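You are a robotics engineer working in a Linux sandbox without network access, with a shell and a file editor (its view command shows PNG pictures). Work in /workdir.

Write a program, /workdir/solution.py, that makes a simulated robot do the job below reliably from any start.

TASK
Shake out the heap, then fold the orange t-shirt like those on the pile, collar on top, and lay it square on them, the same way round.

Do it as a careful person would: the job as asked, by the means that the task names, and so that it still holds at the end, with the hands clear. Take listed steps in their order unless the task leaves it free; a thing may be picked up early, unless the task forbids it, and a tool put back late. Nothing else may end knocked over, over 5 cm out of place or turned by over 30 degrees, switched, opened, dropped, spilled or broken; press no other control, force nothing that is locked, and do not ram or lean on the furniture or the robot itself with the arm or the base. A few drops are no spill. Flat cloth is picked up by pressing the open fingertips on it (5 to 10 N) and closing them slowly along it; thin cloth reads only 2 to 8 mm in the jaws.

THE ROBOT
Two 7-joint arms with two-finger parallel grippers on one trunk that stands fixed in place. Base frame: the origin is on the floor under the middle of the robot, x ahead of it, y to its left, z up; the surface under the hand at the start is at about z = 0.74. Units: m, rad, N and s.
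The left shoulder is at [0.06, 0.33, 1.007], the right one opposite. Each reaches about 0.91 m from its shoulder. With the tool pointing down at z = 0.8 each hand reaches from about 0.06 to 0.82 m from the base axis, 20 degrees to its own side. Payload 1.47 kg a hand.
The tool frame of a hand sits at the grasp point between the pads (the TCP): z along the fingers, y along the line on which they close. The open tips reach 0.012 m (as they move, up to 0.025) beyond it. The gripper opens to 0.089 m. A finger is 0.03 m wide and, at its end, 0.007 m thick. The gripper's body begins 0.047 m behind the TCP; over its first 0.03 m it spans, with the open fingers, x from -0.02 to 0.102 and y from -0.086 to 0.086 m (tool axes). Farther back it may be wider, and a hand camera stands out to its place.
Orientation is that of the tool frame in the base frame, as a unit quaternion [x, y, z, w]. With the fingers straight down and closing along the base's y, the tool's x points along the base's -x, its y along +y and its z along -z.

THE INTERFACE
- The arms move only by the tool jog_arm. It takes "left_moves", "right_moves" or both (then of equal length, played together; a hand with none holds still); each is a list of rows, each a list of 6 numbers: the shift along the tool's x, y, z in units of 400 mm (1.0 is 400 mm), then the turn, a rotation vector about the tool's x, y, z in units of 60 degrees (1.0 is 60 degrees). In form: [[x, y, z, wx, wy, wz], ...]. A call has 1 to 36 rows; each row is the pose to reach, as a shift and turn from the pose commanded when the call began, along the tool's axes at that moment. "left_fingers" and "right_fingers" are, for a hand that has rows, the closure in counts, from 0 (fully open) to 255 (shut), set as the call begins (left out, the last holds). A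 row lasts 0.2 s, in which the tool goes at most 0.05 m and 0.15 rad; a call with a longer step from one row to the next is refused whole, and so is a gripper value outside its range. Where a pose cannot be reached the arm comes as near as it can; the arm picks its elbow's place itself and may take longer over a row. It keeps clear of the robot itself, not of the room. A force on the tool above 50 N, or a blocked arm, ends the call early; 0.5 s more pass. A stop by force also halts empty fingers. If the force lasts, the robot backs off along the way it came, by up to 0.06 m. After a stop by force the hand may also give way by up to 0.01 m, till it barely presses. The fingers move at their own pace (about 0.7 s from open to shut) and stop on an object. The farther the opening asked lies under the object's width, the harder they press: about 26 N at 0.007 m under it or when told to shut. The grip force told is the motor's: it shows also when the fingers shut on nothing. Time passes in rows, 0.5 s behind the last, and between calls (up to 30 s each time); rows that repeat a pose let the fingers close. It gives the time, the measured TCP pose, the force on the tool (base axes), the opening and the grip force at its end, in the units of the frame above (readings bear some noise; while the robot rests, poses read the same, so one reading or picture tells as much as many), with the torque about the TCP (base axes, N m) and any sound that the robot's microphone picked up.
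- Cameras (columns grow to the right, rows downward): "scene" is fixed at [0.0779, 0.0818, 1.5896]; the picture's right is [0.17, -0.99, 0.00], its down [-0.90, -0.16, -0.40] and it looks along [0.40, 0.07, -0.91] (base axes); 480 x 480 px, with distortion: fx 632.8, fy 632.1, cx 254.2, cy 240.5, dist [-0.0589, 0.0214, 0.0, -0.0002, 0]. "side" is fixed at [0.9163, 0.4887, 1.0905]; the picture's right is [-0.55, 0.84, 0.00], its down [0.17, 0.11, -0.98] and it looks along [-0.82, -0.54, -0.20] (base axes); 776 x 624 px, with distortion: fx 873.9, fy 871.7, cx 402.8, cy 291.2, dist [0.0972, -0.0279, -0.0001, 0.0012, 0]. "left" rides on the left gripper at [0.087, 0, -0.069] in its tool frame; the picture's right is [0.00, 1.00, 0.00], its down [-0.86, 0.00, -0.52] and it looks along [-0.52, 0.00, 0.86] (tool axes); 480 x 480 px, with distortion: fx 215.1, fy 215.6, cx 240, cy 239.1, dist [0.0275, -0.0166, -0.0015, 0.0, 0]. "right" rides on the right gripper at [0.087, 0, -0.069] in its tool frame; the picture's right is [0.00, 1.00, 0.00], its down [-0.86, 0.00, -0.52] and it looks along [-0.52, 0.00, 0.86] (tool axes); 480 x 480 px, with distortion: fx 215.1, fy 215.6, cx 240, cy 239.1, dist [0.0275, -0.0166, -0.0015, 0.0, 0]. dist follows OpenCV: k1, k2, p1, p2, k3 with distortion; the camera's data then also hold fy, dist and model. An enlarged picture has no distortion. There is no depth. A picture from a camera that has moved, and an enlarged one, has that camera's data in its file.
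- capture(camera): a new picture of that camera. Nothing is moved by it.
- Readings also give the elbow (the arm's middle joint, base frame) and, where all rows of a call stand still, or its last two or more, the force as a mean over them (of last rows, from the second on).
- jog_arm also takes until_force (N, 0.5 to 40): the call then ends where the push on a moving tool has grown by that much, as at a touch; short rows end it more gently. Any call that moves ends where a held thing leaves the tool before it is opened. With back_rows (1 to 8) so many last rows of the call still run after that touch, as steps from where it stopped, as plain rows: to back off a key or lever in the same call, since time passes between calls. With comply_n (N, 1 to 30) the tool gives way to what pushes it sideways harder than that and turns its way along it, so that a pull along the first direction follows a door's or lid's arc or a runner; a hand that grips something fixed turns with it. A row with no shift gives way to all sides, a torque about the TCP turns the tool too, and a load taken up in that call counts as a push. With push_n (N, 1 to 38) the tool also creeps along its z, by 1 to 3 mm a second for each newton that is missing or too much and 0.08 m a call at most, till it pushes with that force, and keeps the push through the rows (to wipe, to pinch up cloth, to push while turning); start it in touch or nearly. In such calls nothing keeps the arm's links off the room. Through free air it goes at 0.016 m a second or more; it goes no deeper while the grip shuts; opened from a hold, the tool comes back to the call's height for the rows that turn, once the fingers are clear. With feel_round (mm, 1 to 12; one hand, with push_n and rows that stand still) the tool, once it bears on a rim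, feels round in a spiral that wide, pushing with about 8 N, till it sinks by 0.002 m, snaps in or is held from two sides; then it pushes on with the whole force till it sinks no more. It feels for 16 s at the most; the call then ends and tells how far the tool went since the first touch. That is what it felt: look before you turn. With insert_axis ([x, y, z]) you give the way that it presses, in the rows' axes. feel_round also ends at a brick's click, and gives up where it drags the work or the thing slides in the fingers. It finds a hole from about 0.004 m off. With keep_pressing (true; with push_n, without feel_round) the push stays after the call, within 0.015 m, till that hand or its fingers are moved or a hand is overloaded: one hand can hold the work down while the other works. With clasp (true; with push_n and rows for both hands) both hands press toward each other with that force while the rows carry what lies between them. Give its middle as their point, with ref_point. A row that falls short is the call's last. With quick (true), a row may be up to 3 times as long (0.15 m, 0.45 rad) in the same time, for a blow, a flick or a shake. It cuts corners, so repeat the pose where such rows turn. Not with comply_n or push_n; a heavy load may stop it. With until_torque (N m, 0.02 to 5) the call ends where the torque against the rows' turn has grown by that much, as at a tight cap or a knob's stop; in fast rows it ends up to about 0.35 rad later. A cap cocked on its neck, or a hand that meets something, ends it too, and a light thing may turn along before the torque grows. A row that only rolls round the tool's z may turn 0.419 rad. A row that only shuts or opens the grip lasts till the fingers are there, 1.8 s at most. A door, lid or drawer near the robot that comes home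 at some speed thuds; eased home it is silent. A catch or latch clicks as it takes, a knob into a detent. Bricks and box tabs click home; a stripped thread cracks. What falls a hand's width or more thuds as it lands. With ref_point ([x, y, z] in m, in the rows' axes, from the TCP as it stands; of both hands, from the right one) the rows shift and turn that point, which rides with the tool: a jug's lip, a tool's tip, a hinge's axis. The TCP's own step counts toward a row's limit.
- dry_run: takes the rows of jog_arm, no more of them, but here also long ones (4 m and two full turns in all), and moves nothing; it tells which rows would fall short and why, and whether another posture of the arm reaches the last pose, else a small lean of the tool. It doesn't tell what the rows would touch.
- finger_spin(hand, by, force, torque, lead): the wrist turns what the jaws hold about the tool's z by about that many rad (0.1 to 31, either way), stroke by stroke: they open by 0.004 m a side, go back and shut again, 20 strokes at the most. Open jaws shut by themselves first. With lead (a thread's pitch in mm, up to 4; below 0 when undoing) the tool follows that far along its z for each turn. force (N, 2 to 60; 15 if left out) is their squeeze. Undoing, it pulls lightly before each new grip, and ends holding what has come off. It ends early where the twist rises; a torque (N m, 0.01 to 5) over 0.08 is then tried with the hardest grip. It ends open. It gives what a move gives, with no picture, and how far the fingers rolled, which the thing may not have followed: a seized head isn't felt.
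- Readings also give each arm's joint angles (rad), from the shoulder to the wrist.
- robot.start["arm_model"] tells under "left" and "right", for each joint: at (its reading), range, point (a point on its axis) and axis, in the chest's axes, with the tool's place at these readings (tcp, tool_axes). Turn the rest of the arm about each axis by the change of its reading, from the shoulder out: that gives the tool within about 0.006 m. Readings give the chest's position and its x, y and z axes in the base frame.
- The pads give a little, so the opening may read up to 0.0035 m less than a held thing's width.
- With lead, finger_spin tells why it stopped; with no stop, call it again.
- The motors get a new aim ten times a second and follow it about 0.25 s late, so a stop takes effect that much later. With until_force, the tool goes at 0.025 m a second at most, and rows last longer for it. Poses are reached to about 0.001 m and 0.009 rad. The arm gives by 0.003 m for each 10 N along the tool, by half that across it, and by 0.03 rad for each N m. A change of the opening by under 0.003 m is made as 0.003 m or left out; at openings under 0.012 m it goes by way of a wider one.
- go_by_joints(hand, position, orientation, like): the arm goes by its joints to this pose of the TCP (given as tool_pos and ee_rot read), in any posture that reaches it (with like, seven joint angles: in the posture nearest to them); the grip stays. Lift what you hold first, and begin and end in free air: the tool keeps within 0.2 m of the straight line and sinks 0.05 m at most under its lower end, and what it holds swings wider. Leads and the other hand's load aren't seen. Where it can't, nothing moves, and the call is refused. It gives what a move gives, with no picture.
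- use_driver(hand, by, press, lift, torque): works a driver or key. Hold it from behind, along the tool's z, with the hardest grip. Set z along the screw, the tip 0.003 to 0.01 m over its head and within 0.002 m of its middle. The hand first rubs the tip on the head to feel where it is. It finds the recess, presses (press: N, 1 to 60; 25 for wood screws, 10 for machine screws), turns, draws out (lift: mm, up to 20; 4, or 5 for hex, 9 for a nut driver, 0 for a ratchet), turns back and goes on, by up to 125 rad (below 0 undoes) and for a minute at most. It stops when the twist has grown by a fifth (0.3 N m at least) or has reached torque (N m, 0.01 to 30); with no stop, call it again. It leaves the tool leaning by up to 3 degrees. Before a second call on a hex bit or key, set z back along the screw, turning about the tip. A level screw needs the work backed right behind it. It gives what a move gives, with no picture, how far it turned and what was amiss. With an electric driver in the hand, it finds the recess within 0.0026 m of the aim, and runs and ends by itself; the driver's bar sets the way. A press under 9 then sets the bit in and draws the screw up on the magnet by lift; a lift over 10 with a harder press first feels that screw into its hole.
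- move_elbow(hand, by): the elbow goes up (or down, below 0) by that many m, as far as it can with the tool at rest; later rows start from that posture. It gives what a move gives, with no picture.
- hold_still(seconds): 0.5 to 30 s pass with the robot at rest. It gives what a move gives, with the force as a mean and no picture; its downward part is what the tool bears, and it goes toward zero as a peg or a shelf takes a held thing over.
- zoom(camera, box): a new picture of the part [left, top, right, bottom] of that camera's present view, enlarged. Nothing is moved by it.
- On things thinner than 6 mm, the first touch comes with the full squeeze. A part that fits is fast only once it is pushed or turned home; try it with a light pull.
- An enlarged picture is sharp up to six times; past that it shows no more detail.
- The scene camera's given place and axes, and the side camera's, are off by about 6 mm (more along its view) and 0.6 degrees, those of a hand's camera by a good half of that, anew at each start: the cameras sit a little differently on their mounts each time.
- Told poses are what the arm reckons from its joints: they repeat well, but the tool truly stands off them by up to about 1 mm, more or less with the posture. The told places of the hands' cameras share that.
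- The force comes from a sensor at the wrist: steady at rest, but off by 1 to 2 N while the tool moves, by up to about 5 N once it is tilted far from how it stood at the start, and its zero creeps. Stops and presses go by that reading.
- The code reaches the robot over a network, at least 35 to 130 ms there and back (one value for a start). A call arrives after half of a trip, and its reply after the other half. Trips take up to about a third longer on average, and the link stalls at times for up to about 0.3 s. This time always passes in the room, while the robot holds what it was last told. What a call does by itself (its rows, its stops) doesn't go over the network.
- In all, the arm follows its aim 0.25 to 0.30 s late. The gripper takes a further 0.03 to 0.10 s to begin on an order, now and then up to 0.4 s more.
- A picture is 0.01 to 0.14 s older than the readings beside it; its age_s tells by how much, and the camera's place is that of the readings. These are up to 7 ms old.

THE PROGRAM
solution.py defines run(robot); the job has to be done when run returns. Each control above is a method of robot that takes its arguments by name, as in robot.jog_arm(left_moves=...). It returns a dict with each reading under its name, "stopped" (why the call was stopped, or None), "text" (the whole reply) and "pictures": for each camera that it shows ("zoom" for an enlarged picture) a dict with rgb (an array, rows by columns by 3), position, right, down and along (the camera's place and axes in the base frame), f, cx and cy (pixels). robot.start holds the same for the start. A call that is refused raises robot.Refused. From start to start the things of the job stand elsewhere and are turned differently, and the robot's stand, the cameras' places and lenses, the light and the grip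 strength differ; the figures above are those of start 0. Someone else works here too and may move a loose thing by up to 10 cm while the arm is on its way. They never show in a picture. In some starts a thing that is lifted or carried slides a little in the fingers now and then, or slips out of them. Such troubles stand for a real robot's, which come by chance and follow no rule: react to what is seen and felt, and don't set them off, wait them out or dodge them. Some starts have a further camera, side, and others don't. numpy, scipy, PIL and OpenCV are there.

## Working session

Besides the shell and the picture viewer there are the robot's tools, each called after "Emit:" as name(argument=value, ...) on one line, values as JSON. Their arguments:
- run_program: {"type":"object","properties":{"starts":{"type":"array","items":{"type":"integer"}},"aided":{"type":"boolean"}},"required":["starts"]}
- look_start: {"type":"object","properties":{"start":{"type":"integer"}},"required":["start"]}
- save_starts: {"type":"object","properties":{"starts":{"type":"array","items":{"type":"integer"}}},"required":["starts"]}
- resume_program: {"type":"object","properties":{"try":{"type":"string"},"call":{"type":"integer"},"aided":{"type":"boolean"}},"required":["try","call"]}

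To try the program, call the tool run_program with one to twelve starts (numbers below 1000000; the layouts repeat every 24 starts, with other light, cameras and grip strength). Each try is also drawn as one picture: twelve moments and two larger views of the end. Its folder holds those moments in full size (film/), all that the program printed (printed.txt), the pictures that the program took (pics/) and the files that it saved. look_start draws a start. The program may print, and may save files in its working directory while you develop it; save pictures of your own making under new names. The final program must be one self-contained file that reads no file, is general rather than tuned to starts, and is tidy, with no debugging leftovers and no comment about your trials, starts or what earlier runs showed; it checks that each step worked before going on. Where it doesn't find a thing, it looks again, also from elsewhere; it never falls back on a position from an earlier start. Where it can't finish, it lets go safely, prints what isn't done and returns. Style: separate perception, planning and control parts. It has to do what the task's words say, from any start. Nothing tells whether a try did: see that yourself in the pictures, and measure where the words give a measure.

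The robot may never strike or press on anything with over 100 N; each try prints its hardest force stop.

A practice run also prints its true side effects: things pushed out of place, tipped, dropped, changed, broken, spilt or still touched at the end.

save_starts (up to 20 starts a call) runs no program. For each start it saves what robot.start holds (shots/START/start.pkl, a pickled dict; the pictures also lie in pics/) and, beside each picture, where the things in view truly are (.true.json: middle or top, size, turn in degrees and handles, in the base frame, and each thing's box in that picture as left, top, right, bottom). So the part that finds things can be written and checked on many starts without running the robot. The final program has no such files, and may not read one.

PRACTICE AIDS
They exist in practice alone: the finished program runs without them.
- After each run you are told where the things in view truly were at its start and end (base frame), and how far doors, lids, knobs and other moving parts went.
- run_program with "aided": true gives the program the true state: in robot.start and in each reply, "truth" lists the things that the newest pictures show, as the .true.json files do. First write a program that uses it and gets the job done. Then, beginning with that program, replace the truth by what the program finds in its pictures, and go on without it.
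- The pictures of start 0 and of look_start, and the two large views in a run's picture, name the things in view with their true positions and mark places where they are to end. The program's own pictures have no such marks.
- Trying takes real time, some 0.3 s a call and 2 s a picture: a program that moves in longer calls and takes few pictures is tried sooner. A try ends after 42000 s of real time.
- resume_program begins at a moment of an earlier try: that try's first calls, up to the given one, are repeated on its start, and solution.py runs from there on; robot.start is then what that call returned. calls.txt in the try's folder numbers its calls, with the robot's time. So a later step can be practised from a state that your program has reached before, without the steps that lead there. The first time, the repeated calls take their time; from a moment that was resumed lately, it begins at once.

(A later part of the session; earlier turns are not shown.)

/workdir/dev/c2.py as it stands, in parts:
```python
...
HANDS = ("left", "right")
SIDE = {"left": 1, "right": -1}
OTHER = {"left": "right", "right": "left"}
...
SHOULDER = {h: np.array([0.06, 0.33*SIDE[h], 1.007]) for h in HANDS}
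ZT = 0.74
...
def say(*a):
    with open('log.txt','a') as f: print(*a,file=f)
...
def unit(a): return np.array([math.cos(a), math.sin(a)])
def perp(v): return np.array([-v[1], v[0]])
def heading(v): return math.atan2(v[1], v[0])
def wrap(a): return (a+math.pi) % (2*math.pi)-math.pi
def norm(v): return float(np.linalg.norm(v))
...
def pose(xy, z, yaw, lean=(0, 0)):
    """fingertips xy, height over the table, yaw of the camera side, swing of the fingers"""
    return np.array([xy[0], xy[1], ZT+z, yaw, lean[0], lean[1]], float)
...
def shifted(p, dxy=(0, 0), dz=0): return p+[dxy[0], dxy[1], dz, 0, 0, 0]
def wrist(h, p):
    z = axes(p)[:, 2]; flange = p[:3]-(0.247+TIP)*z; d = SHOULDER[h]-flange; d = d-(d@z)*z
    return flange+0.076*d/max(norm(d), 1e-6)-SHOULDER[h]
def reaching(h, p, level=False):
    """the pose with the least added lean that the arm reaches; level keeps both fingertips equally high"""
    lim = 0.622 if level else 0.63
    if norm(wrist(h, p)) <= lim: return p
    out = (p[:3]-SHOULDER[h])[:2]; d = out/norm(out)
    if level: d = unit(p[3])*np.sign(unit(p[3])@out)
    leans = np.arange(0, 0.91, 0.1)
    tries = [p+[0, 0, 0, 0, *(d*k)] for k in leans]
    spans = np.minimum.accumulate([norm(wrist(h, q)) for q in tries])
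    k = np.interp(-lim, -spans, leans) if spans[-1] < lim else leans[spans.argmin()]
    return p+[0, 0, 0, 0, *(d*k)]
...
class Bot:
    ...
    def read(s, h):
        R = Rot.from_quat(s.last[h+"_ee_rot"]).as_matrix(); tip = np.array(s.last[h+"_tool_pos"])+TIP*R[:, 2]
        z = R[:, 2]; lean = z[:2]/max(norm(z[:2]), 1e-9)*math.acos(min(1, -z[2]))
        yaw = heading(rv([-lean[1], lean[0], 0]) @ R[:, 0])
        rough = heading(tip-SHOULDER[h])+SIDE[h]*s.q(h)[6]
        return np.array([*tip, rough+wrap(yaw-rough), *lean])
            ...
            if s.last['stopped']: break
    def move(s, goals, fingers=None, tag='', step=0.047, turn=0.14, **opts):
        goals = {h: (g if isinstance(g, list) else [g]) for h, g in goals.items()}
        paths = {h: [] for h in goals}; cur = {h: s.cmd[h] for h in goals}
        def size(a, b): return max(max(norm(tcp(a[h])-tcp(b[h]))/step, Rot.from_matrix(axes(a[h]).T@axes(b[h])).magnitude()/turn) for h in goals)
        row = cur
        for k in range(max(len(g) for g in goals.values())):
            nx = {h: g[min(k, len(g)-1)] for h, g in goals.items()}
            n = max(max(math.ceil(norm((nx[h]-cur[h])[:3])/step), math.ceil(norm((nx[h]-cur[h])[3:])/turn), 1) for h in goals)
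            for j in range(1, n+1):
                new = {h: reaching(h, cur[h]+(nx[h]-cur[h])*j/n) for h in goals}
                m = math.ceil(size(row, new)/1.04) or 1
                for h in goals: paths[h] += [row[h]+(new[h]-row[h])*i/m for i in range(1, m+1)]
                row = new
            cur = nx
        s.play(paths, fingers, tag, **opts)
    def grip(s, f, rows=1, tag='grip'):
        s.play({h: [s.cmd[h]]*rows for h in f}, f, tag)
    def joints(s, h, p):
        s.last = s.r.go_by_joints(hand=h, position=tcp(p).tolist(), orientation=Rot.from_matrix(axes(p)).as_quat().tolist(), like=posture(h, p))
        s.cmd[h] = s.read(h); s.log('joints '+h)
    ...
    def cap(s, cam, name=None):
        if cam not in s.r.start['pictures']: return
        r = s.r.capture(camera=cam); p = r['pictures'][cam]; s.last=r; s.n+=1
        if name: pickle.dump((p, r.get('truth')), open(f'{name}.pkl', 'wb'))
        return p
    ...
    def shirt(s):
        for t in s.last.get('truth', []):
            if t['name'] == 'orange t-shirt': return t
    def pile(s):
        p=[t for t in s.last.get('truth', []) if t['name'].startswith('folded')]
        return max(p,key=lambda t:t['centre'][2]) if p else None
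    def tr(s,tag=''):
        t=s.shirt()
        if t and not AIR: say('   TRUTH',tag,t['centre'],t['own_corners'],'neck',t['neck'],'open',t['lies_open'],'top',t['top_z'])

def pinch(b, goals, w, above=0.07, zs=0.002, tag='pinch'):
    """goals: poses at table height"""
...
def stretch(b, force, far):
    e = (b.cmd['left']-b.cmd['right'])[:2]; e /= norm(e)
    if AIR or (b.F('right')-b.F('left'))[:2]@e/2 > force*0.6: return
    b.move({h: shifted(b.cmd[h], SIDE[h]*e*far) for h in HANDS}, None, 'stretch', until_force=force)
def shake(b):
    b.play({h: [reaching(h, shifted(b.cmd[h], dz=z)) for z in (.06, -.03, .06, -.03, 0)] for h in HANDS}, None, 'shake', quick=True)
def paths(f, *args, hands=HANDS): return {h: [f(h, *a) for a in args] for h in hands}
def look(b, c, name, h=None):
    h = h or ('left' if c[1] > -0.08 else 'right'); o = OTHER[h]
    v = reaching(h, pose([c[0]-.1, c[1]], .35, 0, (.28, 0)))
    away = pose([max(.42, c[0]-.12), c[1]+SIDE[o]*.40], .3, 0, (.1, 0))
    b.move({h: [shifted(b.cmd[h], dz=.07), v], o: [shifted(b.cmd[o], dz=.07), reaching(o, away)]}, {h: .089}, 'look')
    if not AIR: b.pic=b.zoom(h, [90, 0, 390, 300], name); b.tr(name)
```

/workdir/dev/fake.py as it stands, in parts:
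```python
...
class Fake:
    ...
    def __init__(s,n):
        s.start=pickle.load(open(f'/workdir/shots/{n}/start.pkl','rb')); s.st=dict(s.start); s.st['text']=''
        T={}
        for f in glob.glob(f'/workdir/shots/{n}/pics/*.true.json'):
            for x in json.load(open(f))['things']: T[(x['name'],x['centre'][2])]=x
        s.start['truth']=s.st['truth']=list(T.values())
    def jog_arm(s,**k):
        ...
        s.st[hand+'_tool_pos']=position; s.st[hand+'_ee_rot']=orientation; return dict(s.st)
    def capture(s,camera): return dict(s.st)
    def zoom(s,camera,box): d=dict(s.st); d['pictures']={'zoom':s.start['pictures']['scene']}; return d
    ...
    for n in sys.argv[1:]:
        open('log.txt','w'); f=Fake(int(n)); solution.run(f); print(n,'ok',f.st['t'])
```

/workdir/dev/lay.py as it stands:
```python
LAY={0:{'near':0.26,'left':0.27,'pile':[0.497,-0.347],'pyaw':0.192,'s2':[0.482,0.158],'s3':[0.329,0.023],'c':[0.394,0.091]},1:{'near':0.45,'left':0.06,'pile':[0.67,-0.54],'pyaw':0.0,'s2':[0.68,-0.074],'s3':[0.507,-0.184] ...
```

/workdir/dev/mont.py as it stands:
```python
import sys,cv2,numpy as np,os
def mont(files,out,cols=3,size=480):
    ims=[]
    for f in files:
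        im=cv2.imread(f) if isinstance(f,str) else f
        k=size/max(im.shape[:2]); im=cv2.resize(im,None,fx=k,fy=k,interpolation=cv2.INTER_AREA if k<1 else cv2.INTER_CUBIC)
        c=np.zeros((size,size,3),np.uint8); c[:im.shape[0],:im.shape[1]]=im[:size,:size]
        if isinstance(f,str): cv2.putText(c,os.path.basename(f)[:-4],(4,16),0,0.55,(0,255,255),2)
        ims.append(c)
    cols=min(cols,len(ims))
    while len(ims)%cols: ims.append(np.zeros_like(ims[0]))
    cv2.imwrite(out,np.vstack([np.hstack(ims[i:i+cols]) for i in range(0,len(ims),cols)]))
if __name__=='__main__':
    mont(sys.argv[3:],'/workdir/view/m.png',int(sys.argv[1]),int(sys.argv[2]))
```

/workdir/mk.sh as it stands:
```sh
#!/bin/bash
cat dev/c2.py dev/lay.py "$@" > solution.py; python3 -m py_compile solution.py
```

View /workdir/view/m.png

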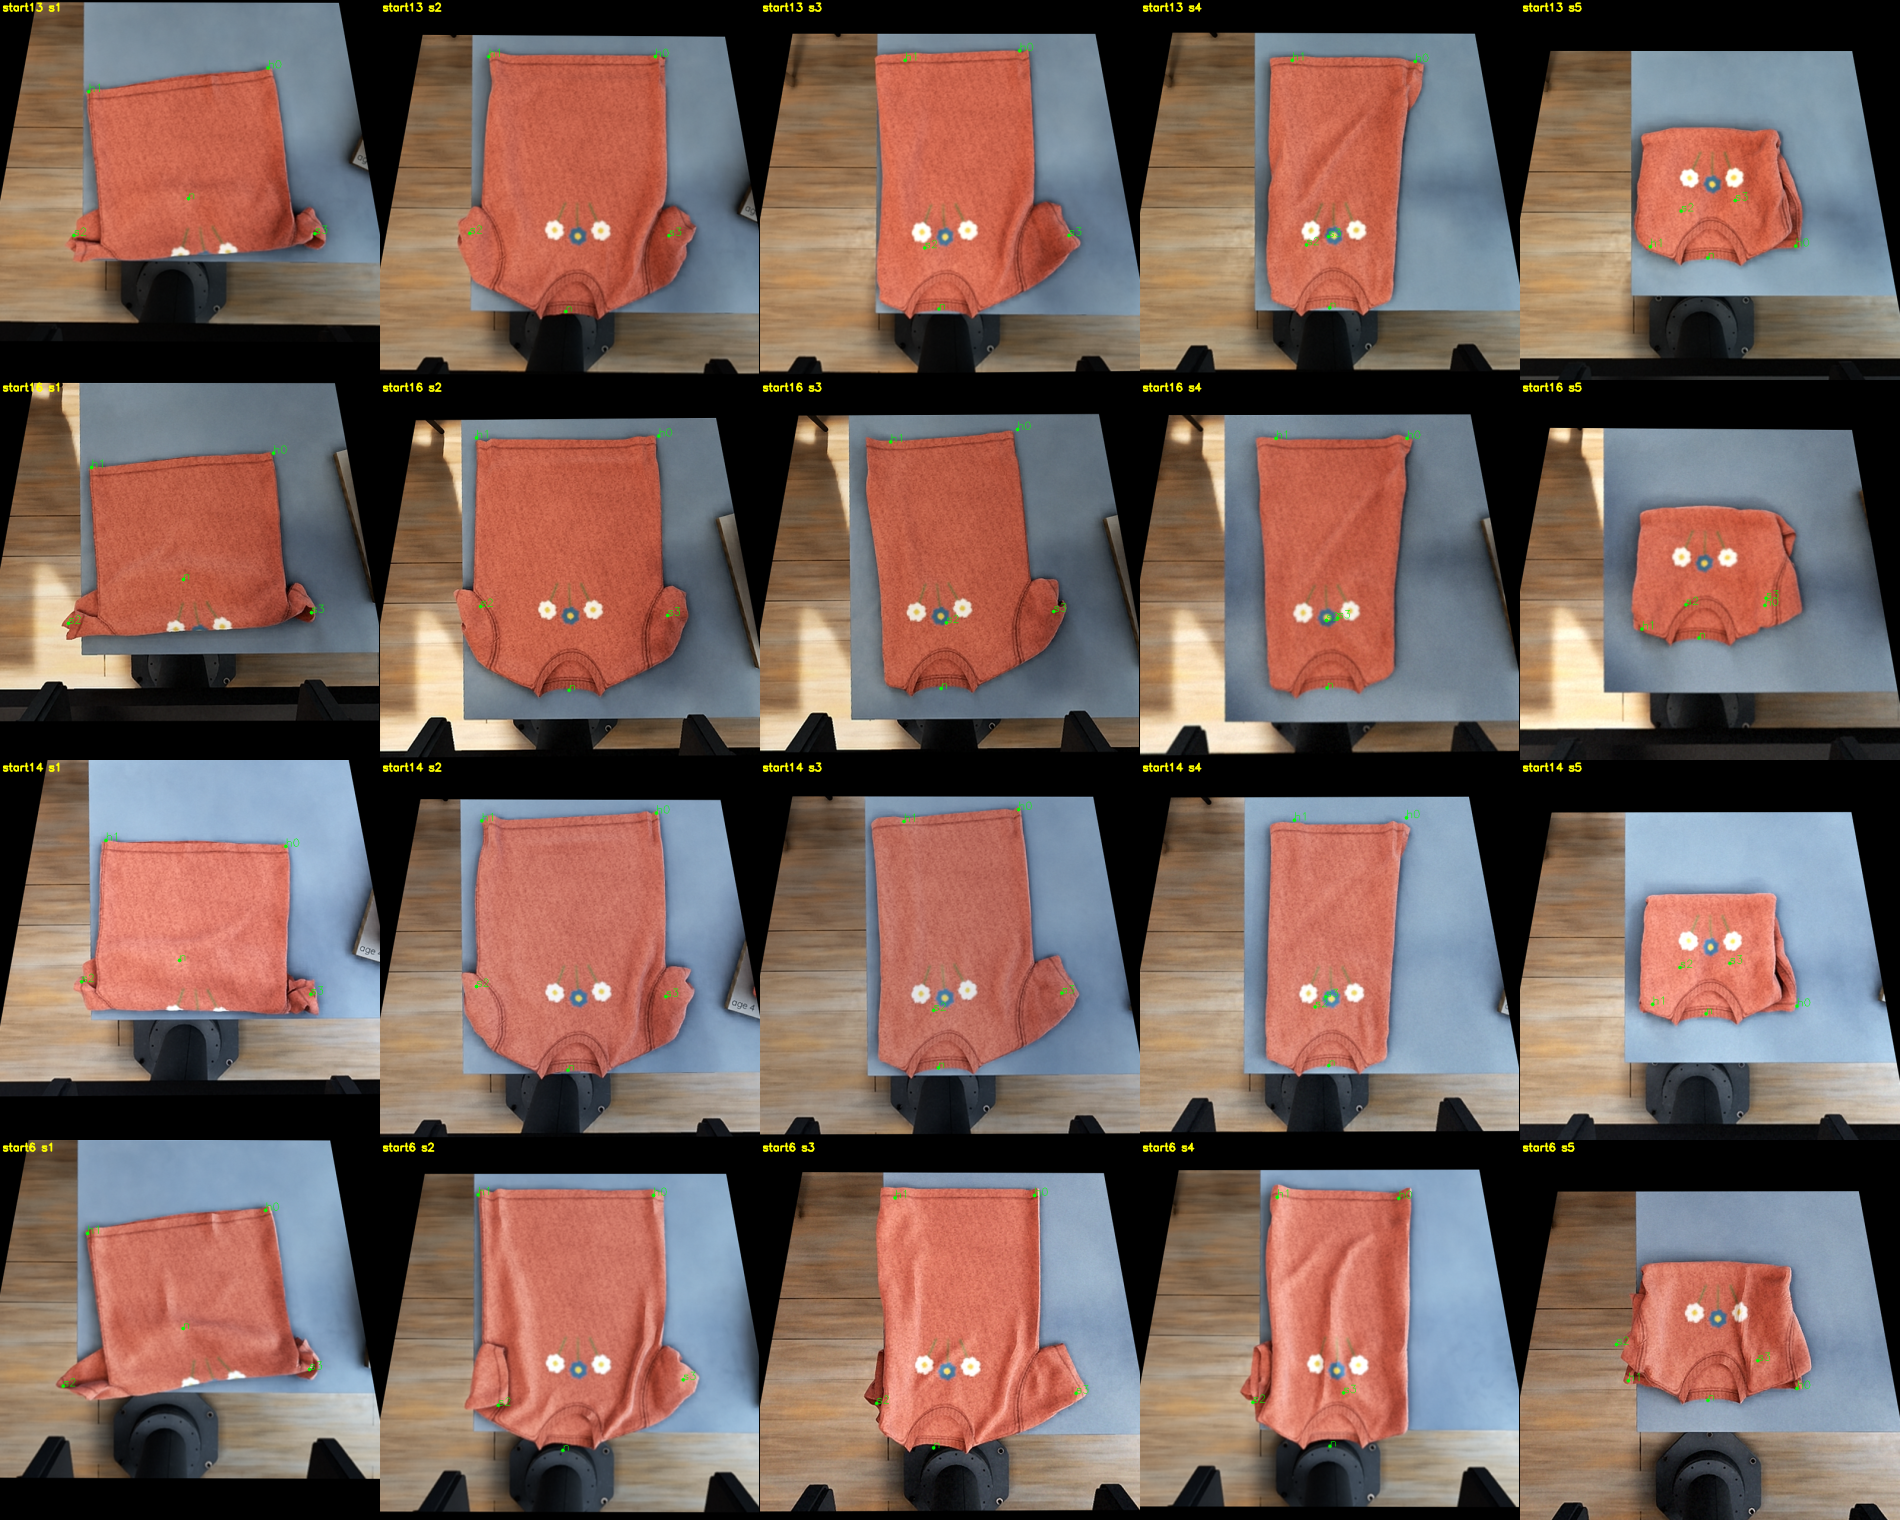

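View /workdir/start0/pics/000_scene.png

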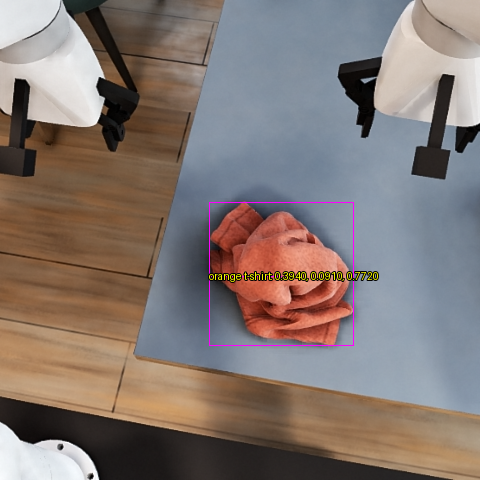

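```bash
cd /workdir
cat dev/r11.py; cat runs/011_start14/log.txt | cut -c1-230; python3 - <<'E'
import pickle,numpy as np
for n in range(24):
    s=pickle.load(open(f'shots/{n}/start.pkl','rb'))
    print(n,np.round(s['chest position'],3),np.round(s['left_tool_pos'],2),np.round(s['right_tool_pos'],2),round(s['left_joint angles'][6],1),round(s['right_joint angles'][6],1),list(s['pictures']))
p,t=pickle.load(open('runs/010_start13/s6.pkl','rb')); print(p['rgb'].shape,{k:v for k,v in p.items() if k!='rgb'}); print(t)
E
```

```text
def run(robot):
    b=Bot(robot); p=b.pile(); c=np.array(p['centre'][:2]); a=math.radians(p['yaw']+90); u=unit(a); v=perp(u)
    def P(s,z,yaw): return pose(c+v*s,z-.012,yaw)
    b.move({'left':pose([.4,.4],.3,0),'right':[shifted(b.cmd['right'],dz=.05),P(-.15,.15,a-math.pi/2),P(-.15,.004,a-math.pi/2)]},{'right':.089},'go')
    for s in (-.11,-.08,-.04,0.0):
        b.move({'right':P(s,.004,a-math.pi/2)},None,'push',step=.02); b.cap('right'); say([ (t['name'],t['centre'],t.get('yaw')) for t in b.last['truth']])
    b.move({'right':[P(-.03,.004,a-math.pi/2),P(-.03,.2,a-math.pi/2),pose(c+v*.12-[.1,0],.32,0,(.28,0))]},None,'up')
    b.cap('right'); say([ (t['name'],t['centre'],t.get('yaw')) for t in b.last['truth']])
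#1 [8.0|22s] go l:(0.400 0.400 1.040) F(-0.2 -0.1 0.0) g88.8 q(0.4 -0.5 -0.4 2.2 -0.2 1.4 0.0) r:(0.422 -0.371 1.032) F(-0.1 0.1 -0.4) g88.8 q(0.8 -0.5 -0.7 2.2 -0.3 1.4 -1.1) 
#2 [14.0|39s] go l:(0.400 0.400 1.040) F(0.3 0.0 0.1) g88.8 q(0.4 -0.5 -0.4 2.2 -0.2 1.4 0.0) r:(0.465 -0.610 0.732) F(0.0 -0.1 -0.4) g88.8 q(0.1 0.5 -0.7 2.1 0.6 0.7 0.9) 
#3 [15.0|43s] push l:(0.400 0.400 1.040) F(0.2 0.1 0.2) g88.8 q(0.4 -0.5 -0.4 2.2 -0.2 1.4 0.0) r:(0.477 -0.572 0.732) F(-0.5 -1.8 -0.4) g88.8 q(0.1 0.5 -0.7 2.2 0.5 0.6 1.0) 
[('orange t-shirt', [0.463, -0.087, 0.772], None), ('folded orange t-shirt', [0.51, -0.454, 0.762], -108.0), ('pile board', [0.507, -0.453, 0.746], -107.0), ('folded orange t-shirt', [0.513, -0.452, 0.783], -106.0)]
#5 [16.1|49s] push l:(0.400 0.400 1.040) F(0.3 0.1 0.2) g88.8 q(0.4 -0.5 -0.4 2.2 -0.2 1.4 0.0) r:(0.486 -0.544 0.732) F(-0.3 -1.2 -0.1) g88.8 q(0.2 0.5 -0.7 2.2 0.5 0.6 1.0) 
[('orange t-shirt', [0.463, -0.087, 0.772], None), ('folded orange t-shirt', [0.518, -0.425, 0.762], -108.0), ('pile board', [0.516, -0.423, 0.746], -107.0), ('folded orange t-shirt', [0.522, -0.423, 0.783], -106.0)]
#7 [17.4|57s] push l:(0.400 0.400 1.040) F(0.2 0.1 0.2) g88.8 q(0.4 -0.5 -0.4 2.2 -0.2 1.4 0.0) r:(0.497 -0.505 0.732) F(0.0 -0.7 -0.2) g88.8 q(0.3 0.5 -0.7 2.2 0.5 0.6 1.1) 
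[('orange t-shirt', [0.463, -0.087, 0.772], None), ('folded orange t-shirt', [0.53, -0.386, 0.762], -108.0), ('pile board', [0.528, -0.384, 0.746], -107.0), ('folded orange t-shirt', [0.534, -0.384, 0.783], -106.0)]
#9 [18.4|63s] push l:(0.400 0.400 1.040) F(0.0 0.2 0.1) g88.8 q(0.4 -0.5 -0.4 2.2 -0.2 1.4 0.0) r:(0.509 -0.467 0.732) F(-0.1 0.1 0.0) g88.8 q(0.4 0.5 -0.7 2.2 0.5 0.6 1.2) 
[('orange t-shirt', [0.463, -0.087, 0.772], None), ('folded orange t-shirt', [0.542, -0.348, 0.762], -108.0), ('pile board', [0.539, -0.346, 0.746], -107.0), ('folded orange t-shirt', [0.545, -0.346, 0.783], -107.0)]
#11 [23.1|78s] up l:(0.400 0.400 1.040) F(-0.4 -0.1 0.3) g88.8 q(0.4 -0.5 -0.4 2.2 -0.2 1.4 0.0) r:(0.444 -0.352 1.060) F(-0.1 -0.1 -0.2) g88.8 q(0.8 -0.7 -0.6 2.3 -0.5 1.2 0.4) 
[('orange t-shirt', [0.463, -0.087, 0.772], None), ('folded orange t-shirt', [0.545, -0.346, 0.783], -107.0), ('folded orange t-shirt', [0.542, -0.348, 0.762], -108.0), ('pile board', [0.539, -0.346, 0.746], -107.0)]
0 [-0.    -0.     1.007] [0.42 0.33 1.02] [ 0.46 -0.02  1.06] -2.7 -2.5 ['scene', 'right', 'left', 'side']
1 [ 0.    -0.     1.007] [0.44 0.16 1.02] [ 0.35 -0.17  1.1 ] -2.7 -2.4 ['scene', 'right', 'left', 'side']
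2 [0.    0.    1.007] [0.47 0.14 1.05] [ 0.4  -0.24  1.09] -2.7 -2.4 ['scene', 'right', 'left', 'side']
3 [0.    0.    1.007] [0.37 0.12 1.08] [ 0.42 -0.2   1.09] -2.4 -2.4 ['scene', 'right', 'left', 'side']
4 [0.    0.    1.007] [0.44 0.13 1.02] [ 0.42 -0.19  1.06] -2.6 -2.4 ['scene', 'right', 'left', 'side']
5 [-0.    -0.     1.007] [0.4  0.24 1.06] [ 0.39 -0.07  1.06] -2.6 -2.5 ['scene', 'right', 'left', 'side']
6 [-0.    -0.     1.007] [0.44 0.14 1.05] [ 0.42 -0.2   1.02] -2.6 -2.4 ['scene', 'right', 'left', 'side']
7 [-0.     0.     1.007] [0.36 0.15 1.11] [ 0.43 -0.18  1.07] -2.4 -2.4 ['scene', 'right', 'left', 'side']
8 [-0.    -0.     1.007] [0.44 0.16 1.02] [ 0.36 -0.16  1.09] -2.7 -2.4 ['scene', 'right', 'left', 'side']
9 [ 0.    -0.     1.007] [0.39 0.24 1.1 ] [ 0.43 -0.16  1.07] -2.6 -2.4 ['scene', 'right', 'left', 'side']
10 [ 0.    -0.     1.007] [0.38 0.11 1.09] [ 0.41 -0.21  1.08] -2.5 -2.4 ['scene', 'right', 'left', 'side']
11 [-0.     0.     1.007] [0.37 0.11 1.09] [ 0.43 -0.18  1.03] -2.4 -2.4 ['scene', 'right', 'left', 'side']
12 [-0.     0.     1.007] [0.48 0.1  1.01] [ 0.37 -0.28  1.08] -2.6 -2.4 ['scene', 'right', 'left', 'side']
13 [-0.    -0.     1.007] [0.44 0.15 1.01] [ 0.41 -0.22  1.06] -2.7 -2.4 ['scene', 'right', 'left', 'side']
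14 [-0.     0.     1.007] [0.44 0.15 1.03] [ 0.4  -0.24  1.09] -2.5 -2.4 ['scene', 'right', 'left', 'side']
15 [0.    0.    1.007] [0.4  0.22 1.03] [ 0.37 -0.12  1.08] -2.7 -2.4 ['scene', 'right', 'left', 'side']
16 [0.    0.    1.007] [0.39 0.24 1.05] [ 0.43 -0.18  1.06] -2.8 -2.4 ['scene', 'right', 'left', 'side']
17 [0.    0.    1.007] [0.46 0.06 0.98] [ 0.34 -0.31  1.11] -2.5 -2.5 ['scene', 'right', 'left', 'side']
18 [-0.     0.     1.007] [0.46 0.08 1.02] [ 0.37 -0.28  1.1 ] -2.6 -2.4 ['scene', 'right', 'left', 'side']
19 [-0.     0.     1.007] [0.42 0.49 1.04] [0.39 0.07 1.1 ] 2.6 -2.2 ['scene', 'right', 'left', 'side']
20 [0.    0.    1.007] [0.38 0.09 1.1 ] [ 0.41 -0.31  1.04] -2.5 -2.6 ['scene', 'right', 'left', 'side']
21 [-0.    -0.     1.007] [0.38 0.1  1.11] [ 0.44 -0.31  1.02] -2.5 -2.7 ['scene', 'right', 'left', 'side']
22 [-0.    -0.     1.007] [0.37 0.12 1.07] [ 0.4  -0.23  1.04] -2.5 -2.4 ['scene', 'right', 'left', 'side']
23 [0.    0.    1.007] [0.38 0.08 1.06] [ 0.37 -0.27  1.1 ] -2.5 -2.4 ['scene', 'right', 'left', 'side']
(480, 480, 3) {'position': array([ 0.5082, -0.4835,  1.1725]), 'right': array([-1.e-03, -1.e+00,  7.e-04]), 'down': array([-0.9663,  0.0012,  0.2573]), 'along': array([-2.573e-01, -4.000e-04, -9.663e-01]), 'f': 472.1, 'cx': 239.9, 'cy': 453.7, 'age_s': 0.029}
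[{'name': 'orange t-shirt', 'centre': [0.546, -0.48, 0.811], 'corners': [[0.674, -0.403, 0.795], [0.503, -0.384, 0.81], [0.451, -0.537, 0.8], [0.577, -0.615, 0.802]], 'top_z': 0.843, 'own_corners': [[0.655, -0.449, 0.797], [0.618, -0.571, 0.795], [0.581, -0.537, 0.821], [0.635, -0.437, 0.798]], 'lies_open': 0.29, 'neck': [0.621, -0.509, 0.801]}, {'name': 'folded orange t-shirt', 'centre': [0.55, -0.483, 0.783], 'size': [0.189, 0.229, 0.021], 'yaw': -114.0, 'tilt': 0, 'foot_top_z': [0.773, 0.793]}, {'name': 'folded orange t-shirt', 'centre': [0.547, -0.485, 0.762], 'size': [0.189, 0.229, 0.021], 'yaw': -115.0, 'tilt': 0, 'foot_top_z': [0.752, 0.773]}, {'name': 'pile board', 'centre': [0.544, -0.483, 0.746], 'size': [0.22, 0.265, 0.012], 'yaw': -114.0, 'tilt': 0, 'foot_top_z': [0.74, 0.752]}]
```

```bash
cd /workdir && ls runs/011_start14/pics runs/010_start13/pics | head -40; python3 dev/mont.py 3 600 $(ls runs/011_start14/pics/*right*.png | tail -1) runs/011_start14/film/00_0s.png shots/19/pics/*scene.png
```

```text
runs/010_start13/pics:
000_left.json
000_left.png
000_right.json
000_right.png
000_scene.json
000_scene.png
000_side.json
000_side.png
015_zoom.json
015_zoom.png
031_zoom.json
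031_zoom.png
054_zoom.json
054_zoom.png
077_zoom.json
077_zoom.png
084_side.json
084_side.png
090_zoom.json
090_zoom.png
098_side.json
098_side.png
099_scene.json
099_scene.png
105_zoom.json
105_zoom.png

runs/011_start14/pics:
000_left.json
000_left.png
000_right.json
000_right.png
000_scene.json
000_scene.png
000_side.json
000_side.png
006_right.json
006_right.png
008_right.json
```

View /workdir/view/m.png

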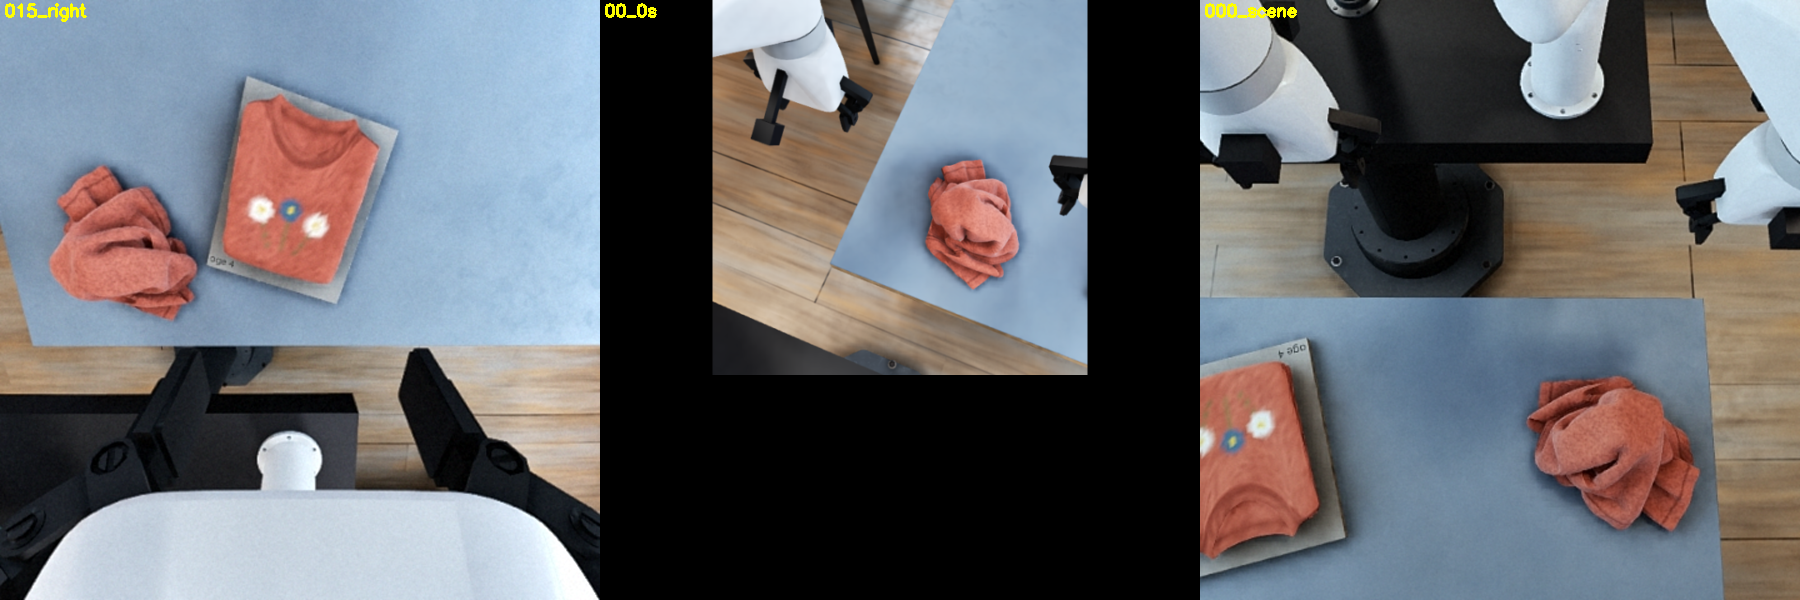

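```bash
cd /workdir && python3 - <<'E'
s=open('dev/c2.py').read()
s=s.replace("def move(s, goals, fingers=None, tag='', step=0.047, turn=0.14, **opts):","def move(s, goals, fingers=None, tag='', step=0.047, turn=0.14, level=False, **opts):")
s=s.replace("new = {h: reaching(h, cur[h]+(nx[h]-cur[h])*j/n) for h in goals}","new = {h: reaching(h, cur[h]+(nx[h]-cur[h])*j/n, level) for h in goals}")
s=s.replace("leans = np.arange(0, 0.91, 0.1)","leans = np.arange(0, 0.91 if p[2] < ZT+.12 else 1.31, 0.1)")
s=s.replace("""    v = reaching(h, pose([c[0]-.1, c[1]], .35, 0, (.28, 0)))""","""    v = reaching(h, pose([c[0]-.1, c[1]], .39-.09*AIR, 0, (.28, 0)))""")
s=s.replace("away = pose([max(.42, c[0]-.12), c[1]+SIDE[o]*.40], .3, 0, (.1, 0))","away = pose([max(.42, c[0]-.15), c[1]+SIDE[o]*.42], .3, 0, (.1, 0))")
open('dev/c3.py','w').write(s)
E
sed -i 's/c2.py/c3.py/' mk.sh
cat > dev/e7.py <<'E'
X=np.array([1.,0]); Y=np.array([0,1.]); D=math.radians
def corners(c,a,hu,hv): return np.array([c+su*hu*unit(a)+sv*hv*perp(unit(a)) for su,sv in((1,1),(1,-1),(-1,-1),(-1,1))])
def span(h,xy): return norm(xy-SHOULDER[h][:2])
def op1(b,L,V,s2,s3):
    ang=heading(s2-s3); u=unit(ang); v=perp(u); sg=L['sg']
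    gl=reaching('left',pose(s2+v*.005,0,ang+D(16-90)),True); gr=pose(s3-u*.01+v*.011,0,ang+D(142))
    b.move({'left':shifted(gl,Y*.06,.22),'right':shifted(gr,-Y*.1,.24)},None,'ready')
    pinch(b,dict(left=gl,right=gr),.04,above=.13)
    near='left' if sg>0 else 'right'; xm=max(L['near']+.185+.025*sg,.54); ys=L['yh']+sg*.03
    def f(h,c,z,phi,d):
        k=abs(phi-90)/90
        return pose(c+SIDE[h]*d*unit(D(phi)),z,D(phi-78 if h=='left' else min(phi+53,160)),X*.3*(1-k)-(h==near)*SIDE[h]*Y*.4*k)
    c=np.array([xm-.04,L['yc']]); e=np.array([xm,ys])
    b.move({h:[shifted(b.cmd[h],dz=.08),f(h,c,.40,90,.2)] for h in HANDS},None,'up')
    stretch(b,2.5,.05); d=(b.cmd['left'][1]-b.cmd['right'][1])/2+.01*AIR
    shake(b)
    b.move(paths(f,*[(c+(e-c)*k/5,.40-.01*k,90+sg*18*k,d) for k in range(1,6)],(e,.33,90+sg*90,d),(e-sg*Y*.26,.07,90+sg*90,d),(e-sg*Y*.30,.04,90+sg*90,d)),None,'lay')
    b.grip({h:.03 for h in HANDS})
    b.move({OTHER[near]:[shifted(b.cmd[OTHER[near]],dz=.1),pose([xm,ys-sg*.55],.25,b.cmd[OTHER[near]][3])],near:[shifted(b.cmd[near],dz=.1),pose([xm-.15,ys],.25,b.cmd[near][3])]},None,'clear')
    look(b,[xm,ys-sg*.15],'s1',near)
    return np.array([[xm+.13,L['yh']],[xm-.18,L['yh']]])
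def pinch_in_line(b,P,w,nh,roll):
    fh=OTHER[nh]
    wait=pose([P[fh][0]-.12,P[fh][1]+SIDE[fh]*.3],.2,P[fh][3])
    b.move({fh:wait,nh:shifted(P[nh],SIDE[nh]*Y*.12,.2)},None,'ready')
    pinch(b,{nh:P[nh]},w)
    b.move({nh:pose(P[nh],.012,P[nh][3],P[nh][4:]+roll)},None,'roll')
    pinch(b,{fh:P[fh]},w)
    return wait
def op2(b,L,V,oc):
    sg=L['sg']; fh='left' if sg>0 else 'right'; nh=OTHER[fh]
    oc=oc[np.argsort(-oc[:,0])]; e=oc[0]-oc[1]; e/=norm(e); n=sg*perp(e); a=heading(e); w=.032
    g={fh:oc[0]-e*.022-n*.026,nh:oc[1]+e*.022-n*.026}
    tw={fh:np.clip(heading(g[fh]-SHOULDER[fh][:2])-a,-.5,.5)*(span(fh,g[fh])>.72),nh:0}
    P={h:reaching(h,pose(g[h],0,a+tw[h]),True) for h in HANDS}; roll=-SIDE[nh]*Y*.5
    pinch_in_line(b,P,w,nh,roll)
    d=norm(g[fh]-g[nh])/2-.002; m=(g[fh]+g[nh])/2; yc=L['yc']; xe=max(L['near']+.035,.3)
    def f(h,c,z,k):
        phi=a+(sg*math.pi/2-a)*k
        return pose(c+(1 if h==fh else -1)*d*unit(phi),z,phi+tw[h],(X*.5*k*(z>.2)+(h==nh)*roll*(1-k)))
    c=np.array([.5,yc]); m1=m-n*.1
    b.move(paths(f,(m1,.18,0),*[(m1+(c-m1)*k,.18+.3*k,k) for k in (.25,.5,.75,1)]),None,'up2')
    stretch(b,1.5,.03); d=(b.cmd['left'][1]-b.cmd['right'][1])/2
    shake(b)
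    xs=min(xe+.46,.06+math.sqrt(.85**2-max(abs(yc+SIDE[h]*(d-.33)) for h in HANDS)**2)); say('travel',xs-xe)
    b.move(paths(f,*[(np.array([x,yc]),z,1) for x,z in((xs,.47),(xs,.43),(xe+(xs-xe)*.6,.27),(xe+.04,.05),(xe,.012))]),None,'lay2')
    b.grip({h:w+.01 for h in HANDS})
    look(b,[xe+.2,yc],'s2')
    return np.array([xe-.02,yc]),np.array([xe+.41,yc])
def fold(b,L,V,g_hem,g_neck,sg,end,name):
    u=g_neck-g_hem; u/=norm(u); out=sg*perp(u); a=heading(u); far,near=g_neck,g_hem
    fh='right' if far[1]>0 else 'left'
    p=reaching(fh,pose(far,0,a),True); q=reaching(OTHER[fh],pose(near,0,a),True)
    if norm(p[4:])>.5 or max(norm(wrist(fh,p)),norm(wrist(OTHER[fh],q)))>.625: fh=OTHER[fh]
    nh=OTHER[fh]; say('far hand',fh)
    g={fh:far,nh:near}; P={h:reaching(h,pose(g[h],0,a),True) for h in HANDS}
    aside={nh:-SIDE[nh]*perp(u)*.5,fh:np.zeros(2)}
    wait=pinch_in_line(b,P,.04,nh,aside[nh])
    def f(h,x,z): return pose(g[h]-out*x+u*(.002 if h==fh else -.002),z,a,P[h][4:]+aside[h])
    b.move(paths(f,(.02,.06),(.08,.13),(.15,.16),(.115,.13),(.05,.065),(max(end,0)+.008,.024),(end,.02)),None,'fold'); b.tr()
    r=V['lean']
    for h in (fh,nh):
        t=r if h==nh else r*(sg==SIDE[h])
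        b.move({h:pose(g[h]-out*(end-.002),.008+.012*t,a,P[h][4:]-out*t)},None,'down')
        b.grip({h:.02})
        p=shifted(b.cmd[h],out*.035,.008)
        b.move({h:[p,shifted(p,dz=.06)]+([wait] if h==fh else [])},None,'off')
    look(b,(far+near)/2-out*.09,name,nh)
def board(b):
    t=[t for t in b.last['truth'] if t['name']=='pile board'][0]
    return np.array(t['centre'][:2]),wrap(D(t['yaw']+90))
def see_pile(b,c,name):
    b.move({'right':[shifted(b.cmd['right'],dz=.1 if b.cmd['right'][2]<.9 else 0),pose(c-X*.085,.29,0,(.28,0))]},{'right':.089},'see')
    b.zoom('right',[110,20,370,280],name); return board(b)
def push(b,c,a,c2,a2,lean):
    am=(a+a2)/2; fu,fv=(c2-c)@unit(am),(c2-c)@perp(unit(am)); s=np.sign(fv)
    o=np.clip((.15**2*(a2-a)-s*.11*fu)/fv,-.06,.06)
    def P(k,back,z):
        t=a+(a2-a)*k; u=unit(t)
        return pose(c+(c2-c)*k+o*u-s*perp(u)*(.126+back),z-.008,t-s*math.pi/2,s*perp(u)*lean)
    while norm(wrist('right',P(0,.012,0)))>.635 and o>-.06: o-=.005
    say('push',np.round([*c,a,*c2,a2,o,math.degrees(math.atan2(fu,abs(fv)))],3))
    b.move({'right':[P(0,.012,.15),P(0,.012,0)]},{'right':.089},'to board',level=True)
    b.move({'right':[P(k,0,0) for k in np.linspace(0,1,5)]},None,'push',step=.025,level=True)
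    b.move({'right':[P(1,.02,0),P(1,.02,.12)]},None,'up',level=True)
def target(L,c,a,edge):
    """where the board goes; edge = right edge of the strip"""
    def need(c,a): return span('left',c+unit(a)*.125+perp(unit(a))*.073)
    if need(c,a)<.79: return None
    a2=max(a,min(a+.3,0)); y=edge-.015-corners(np.zeros(2),a2,.1325,.11)[:,1].max()
    for k in np.arange(.1,1.01,.05):
        c2=np.array([c[0],c[1]+(y-c[1])*k])
        if need(c2,a2)<.77: return c2,a2
    while need(c2,a2)>.79 and c[0]-c2[0]<.3*(y-c[1]): c2=c2-X*.005
    return c2,a2
def half(b,L,V,m,a,c,pa):
    u=unit(a); v=perp(u); d=V['d']; top=.053
    P={h:reaching(h,pose(m+SIDE[h]*v*d,0,a+SIDE[h]*math.pi/2,-SIDE[h]*v*.12),True) for h in HANDS}
    b.move({h:shifted(P[h],SIDE[h]*Y*.08,.2) for h in HANDS},None,'ready')
    pinch(b,P,V['w'],zs=.004)
    u=unit(pa); v=perp(u); r=V['lean']*.5
    def f(h,s,z,t): return pose(c+u*s+SIDE[h]*v*(d+.002),top+z,pa+SIDE[h]*math.pi/2,-SIDE[h]*v*.12+u*t)
    b.move({h:[shifted(b.cmd[h],dz=.3),f(h,.125,.25,.3)] for h in HANDS},None,'up5'); b.tr(); b.cap('side','hang5')
    b.move(paths(f,(.125,.215,.3),(.05,.15,.2),(-.075,.04,r),(-.105,.022,r)),None,'lay5')
    b.grip({h:.025 for h in HANDS})
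    b.move({h:[shifted(b.cmd[h],-u*.035,.015),shifted(b.cmd[h],-u*.035+SIDE[h]*v*.03,.1)] for h in HANDS},None,'off')
    b.move({'left':pose([.42,c[1]+.45],.25,0),'right':pose(c-X*.085,.29,0,(.28,0))},None,'clear')
def prep(b,n):
    L=dict(LAY[n])
    b.move({'left':pose([.42,.25],.45,0,(.28,0)),'right':pose([.42,-.33],.45,0,(.28,0))},None,'survey')
    for h in HANDS: b.zoom(h,[0,0,480,290],'w'+h); b.cap(h,'c'+h)
    b.cap('scene','scene')
    c,a=board(b); L['board']=B=corners(c,a,.1325,.11)[:,1].max(); Lf=L['left']; L['c0']=c; L['a0']=a
    L['sg']=1 if B+Lf<.24 else -1
    L['yc']=min(max(0,B+.25),Lf-.18); L['yh']=min(max(-.02,B+.36),Lf-.05) if L['sg']>0 else min(B+.09,Lf-.35)
    say('layout',n,{k:np.round(v,3).tolist() for k,v in L.items()})
    return L
E
cat > dev/r12.py <<'E'
def run(robot):
    global AIR,ZT
    b=Bot(robot); c=b.shirt()['centre']; n=min(LAY,key=lambda k:norm(np.array(LAY[k]['c'])-c[:2])); V=dict(lean=.45,d=.073,w=.04)
    def reset():
        for h in HANDS:
            try: b.joints(h,pose([.42,SIDE[h]*.35],.25,0))
            except robot.Refused as e: say('refused',e)
    def attempt(f,*a):
        try: return f(*a)
        except Trouble as e: say('TROUBLE',n,f.__name__,e); reset()
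    L=prep(b,n); hc=np.array(c[:2]); h='left' if hc[1]>-.0 else 'right'
    def views():
        b.move({h:pose(hc-X*.075,.24,0,(.28,0)),OTHER[h]:pose([.42,hc[1]-SIDE[h]*.42],.3,0)},None,'heap')
        b.zoom(h,[120,30,360,270],'heap')
        b.move({'left':pose([.4,max(.3,hc[1]+.3)],.3,0)},None,'away')
    attempt(views)
    c,a=see_pile(b,L['c0'],'p0'); ys=min(L['left']-.105,max(L['board']+.14,0)); T=target(L,c,a,ys-.095)
    def pushes():
        t=(T[0]-Y*.075,T[1])
        if t[0][1]-c[1]<.04: return
        push(b,c,a,*t,0); c1,a1=see_pile(b,t[0],'p1'); say('PUSHED',n,np.round([*(t[0]-c),*(c1-t[0]),a1-t[1]],3))
        b.move({'right':pose(c1+Y*.1,.2,1.57)},None,'x')
        # heap is in the way of the left side only if close
        if hc[1]-c1[1]>.33:
            push(b,c1,a1,c,a,.3); c2,a2=see_pile(b,c,'p2'); say('BACK',n,np.round([*(c2-c),a2-a],3))
    if T: attempt(pushes)
    AIR=True; ZT=.815
    oc=attempt(op1,b,L,V,np.array(L['s2']),np.array(L['s3'])); xm=max(L['near']+.185+.025*L['sg'],.54)
    attempt(op2,b,L,V,np.array([[xm+.13,L['yh']],[xm-.18,L['yh']]])+X*.05*(L['sg']<0))
    xe=max(L['near']+.035,.3); yc=L['yc']; sg=1 if ys>=yc else -1
    attempt(fold,b,L,V,np.array([xe+.012,yc+sg*.09]),np.array([xe+.35,yc+sg*.09]),sg,-abs(ys-yc),'s3')
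    attempt(fold,b,L,V,np.array([xe+.012,ys-sg*.09]),np.array([xe+.35,ys-sg*.09]),-sg,.012,'s4')
    attempt(half,b,L,V,np.array([xe+.19,ys]),0,*(T or (c,a)))
E
./mk.sh dev/e7.py dev/r12.py && python3 - <<'E'
import re
s=open('/workdir/dev/fake.py').read()
s=s.replace("s.start['truth']=s.st['truth']=list(T.values())","""sys.path.insert(0,'/workdir/dev'); from lay import LAY; l=LAY[n%24]
        if not any(k[0]=='pile board' for k in T): T['b']=dict(name='pile board',centre=[*l['pile'],.746],yaw=math.degrees(l['pyaw'])-90)
        s.start['truth']=s.st['truth']=list(T.values())""")
s=s.replace("def capture(s,camera): return dict(s.st)","def capture(s,camera): return dict(s.st,pictures=s.start['pictures'])")
s=s.replace("print(n,'ok',f.st['t'])","print(n,'ok',round(f.st['t']),*[l.strip() for l in open('log.txt') if l.startswith(('push','travel','TROUBLE'))])")
open('/workdir/dev/fake.py','w').write(s)
E
python3 dev/fake.py $(seq 0 23)
```

```text
0 ok 160 travel 0.46/workdir/solution.py:231: RuntimeWarning: invalid value encountered in scalar divide
  o=np.clip((.15**2*(a2-a)-s*.11*fu)/fv,-.06,.06)
Traceback (most recent call last):
  File "/workdir/dev/fake.py", line 36, in <module>
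    open('log.txt','w'); f=Fake(int(n)); solution.run(f); print(n,'ok',round(f.st['t']),*[l.strip() for l in open('log.txt') if l.startswith(('push','travel','TROUBLE'))])
                                         ~~~~~~~~~~~~^^^
  File "/workdir/solution.py", line 297, in run
    if T: attempt(pushes)
          ~~~~~~~^^^^^^^^
  File "/workdir/solution.py", line 280, in attempt
    try: return f(*a)
                ~^^^^
  File "/workdir/solution.py", line 296, in pushes
    push(b,c1,a1,c,a,.3); c2,a2=see_pile(b,c,'p2'); say('BACK',n,np.round([*(c2-c),a2-a],3))
    ~~~~^^^^^^^^^^^^^^^^
  File "/workdir/solution.py", line 237, in push
    b.move({'right':[P(0,.012,.15),P(0,.012,0)]},{'right':.089},'to board',level=True)
    ~~~~~~^^^^^^^^^^^^^^^^^^^^^^^^^^^^^^^^^^^^^^^^^^^^^^^^^^^^^^^^^^^^^^^^^^^^^^^^^^^^
  File "/workdir/solution.py", line 91, in move
    n = max(max(math.ceil(norm((nx[h]-cur[h])[:3])/step), math.ceil(norm((nx[h]-cur[h])[3:])/turn), 1) for h in goals)
  File "/workdir/solution.py", line 91, in <genexpr>
    n = max(max(math.ceil(norm((nx[h]-cur[h])[:3])/step), math.ceil(norm((nx[h]-cur[h])[3:])/turn), 1) for h in goals)
                ~~~~~~~~~^^^^^^^^^^^^^^^^^^^^^^^^^^^^^^^
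ValueError: cannot convert float NaN to integer
```

```bash
cd /workdir && python3 - <<'E'
s=open('dev/r12.py').read()
s=s.replace("""        if t[0][1]-c[1]<.04: return
""","""        if n in (3,8,13,14,10):
            t=(c-(T[0]-c)*.8+X*.04,a-(T[1]-a))
            b.move({'right':pose(c+Y*.1,.2,1.57)},None,'x')
            push(b,c,a,*t,.3); c2,a2=see_pile(b,t[0],'p2'); say('BACK',n,np.round([*(t[0]-c),*(c2-t[0]),a2-t[1]],3)); return
        if t[0][1]-c[1]<.04: return
""").replace("if hc[1]-c1[1]>.33:","if hc[1]-c1[1]>.33 and norm(c1-c)>.02:")
open('dev/r12.py','w').write(s)
E
./mk.sh dev/e7.py dev/r12.py && python3 dev/fake.py $(seq 0 23)
```

```text
0 ok 160 travel 0.46
1 ok 139 push [ 6.7000e-01 -5.4000e-01  0.0000e+00  5.8500e-01 -3.4000e-01  0.0000e+00 travel 0.3628699131201799
2 ok 165 push [  0.547  -0.486  -0.524   0.502  -0.322  -0.224   0.06  -36.718] travel 0.45999999999999996
3 ok 164 push [ 0.52  -0.49   0.     0.56  -0.695  0.    -0.021 11.03 ] travel 0.45999999999999996
4 ok 180 push [ 0.415 -0.535  0.279  0.415 -0.469  0.279 -0.032 15.986] travel 0.46
5 ok 140 push [  0.62   -0.38    0.      0.57   -0.295   0.      0.06  -30.466] travel 0.45137703259468664
6 ok 168 push [ 0.572 -0.488 -0.052  0.562 -0.295  0.     0.015 -4.466] travel 0.4345795204919649
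7 ok 169 travel 0.46
8 ok 137 push [ 0.52  -0.48   0.     0.56  -0.678  0.    -0.022 11.444] travel 0.45999999999999996
9 ok 180 push [ 0.494 -0.485 -0.052  0.494 -0.335  0.     0.011 -1.49 ] travel 0.46
10 ok 186 push [ 0.565 -0.483  0.297  0.609 -0.638  0.297  0.002 -1.192] travel 0.45999999999999996
11 ok 170 push [  0.651  -0.478  -0.297   0.571  -0.295   0.      0.06  -32.121] travel 0.4345795204919649
12 ok 182 push [  0.518  -0.505  -0.489   0.468  -0.363  -0.189   0.06  -38.791] travel 0.45999999999999996
13 ok 164 push [ 0.544 -0.483 -0.419  0.596 -0.681 -0.719 -0.06  47.278] travel 0.45999999999999996
14 ok 180 push [ 0.503 -0.468 -0.314  0.543 -0.635 -0.614 -0.041 40.035] travel 0.45999999999999996
15 ok 140 push [  0.62   -0.39    0.      0.565  -0.295   0.      0.06  -30.069] travel 0.45137703259468664
16 ok 169 travel 0.46
17 ok 139 push [ 0.493 -0.583 -0.105  0.478 -0.39   0.     0.027 -7.452] travel 0.45999999999999996
18 ok 165 push [ 0.534 -0.53   0.332  0.519 -0.417  0.332 -0.022 11.449] travel 0.45999999999999996
19 ok 125 travel 0.31271682321909244
20 ok 199 push [ 0.43  -0.592  0.279  0.43  -0.447  0.279 -0.032 16.   ] travel 0.46
21 ok 186 push [ 6.0100e-01 -6.2900e-01  3.5000e-02  5.0600e-01 -3.9500e-01  3.5000e-02 travel 0.4407277584102589
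22 ok 147 push [  0.63   -0.511  -0.14    0.555  -0.34    0.      0.06  -27.693] travel 0.41286991312017984
23 ok 181 push [  0.567  -0.474   0.105   0.532  -0.353   0.105   0.02  -10.152] travel 0.46
```

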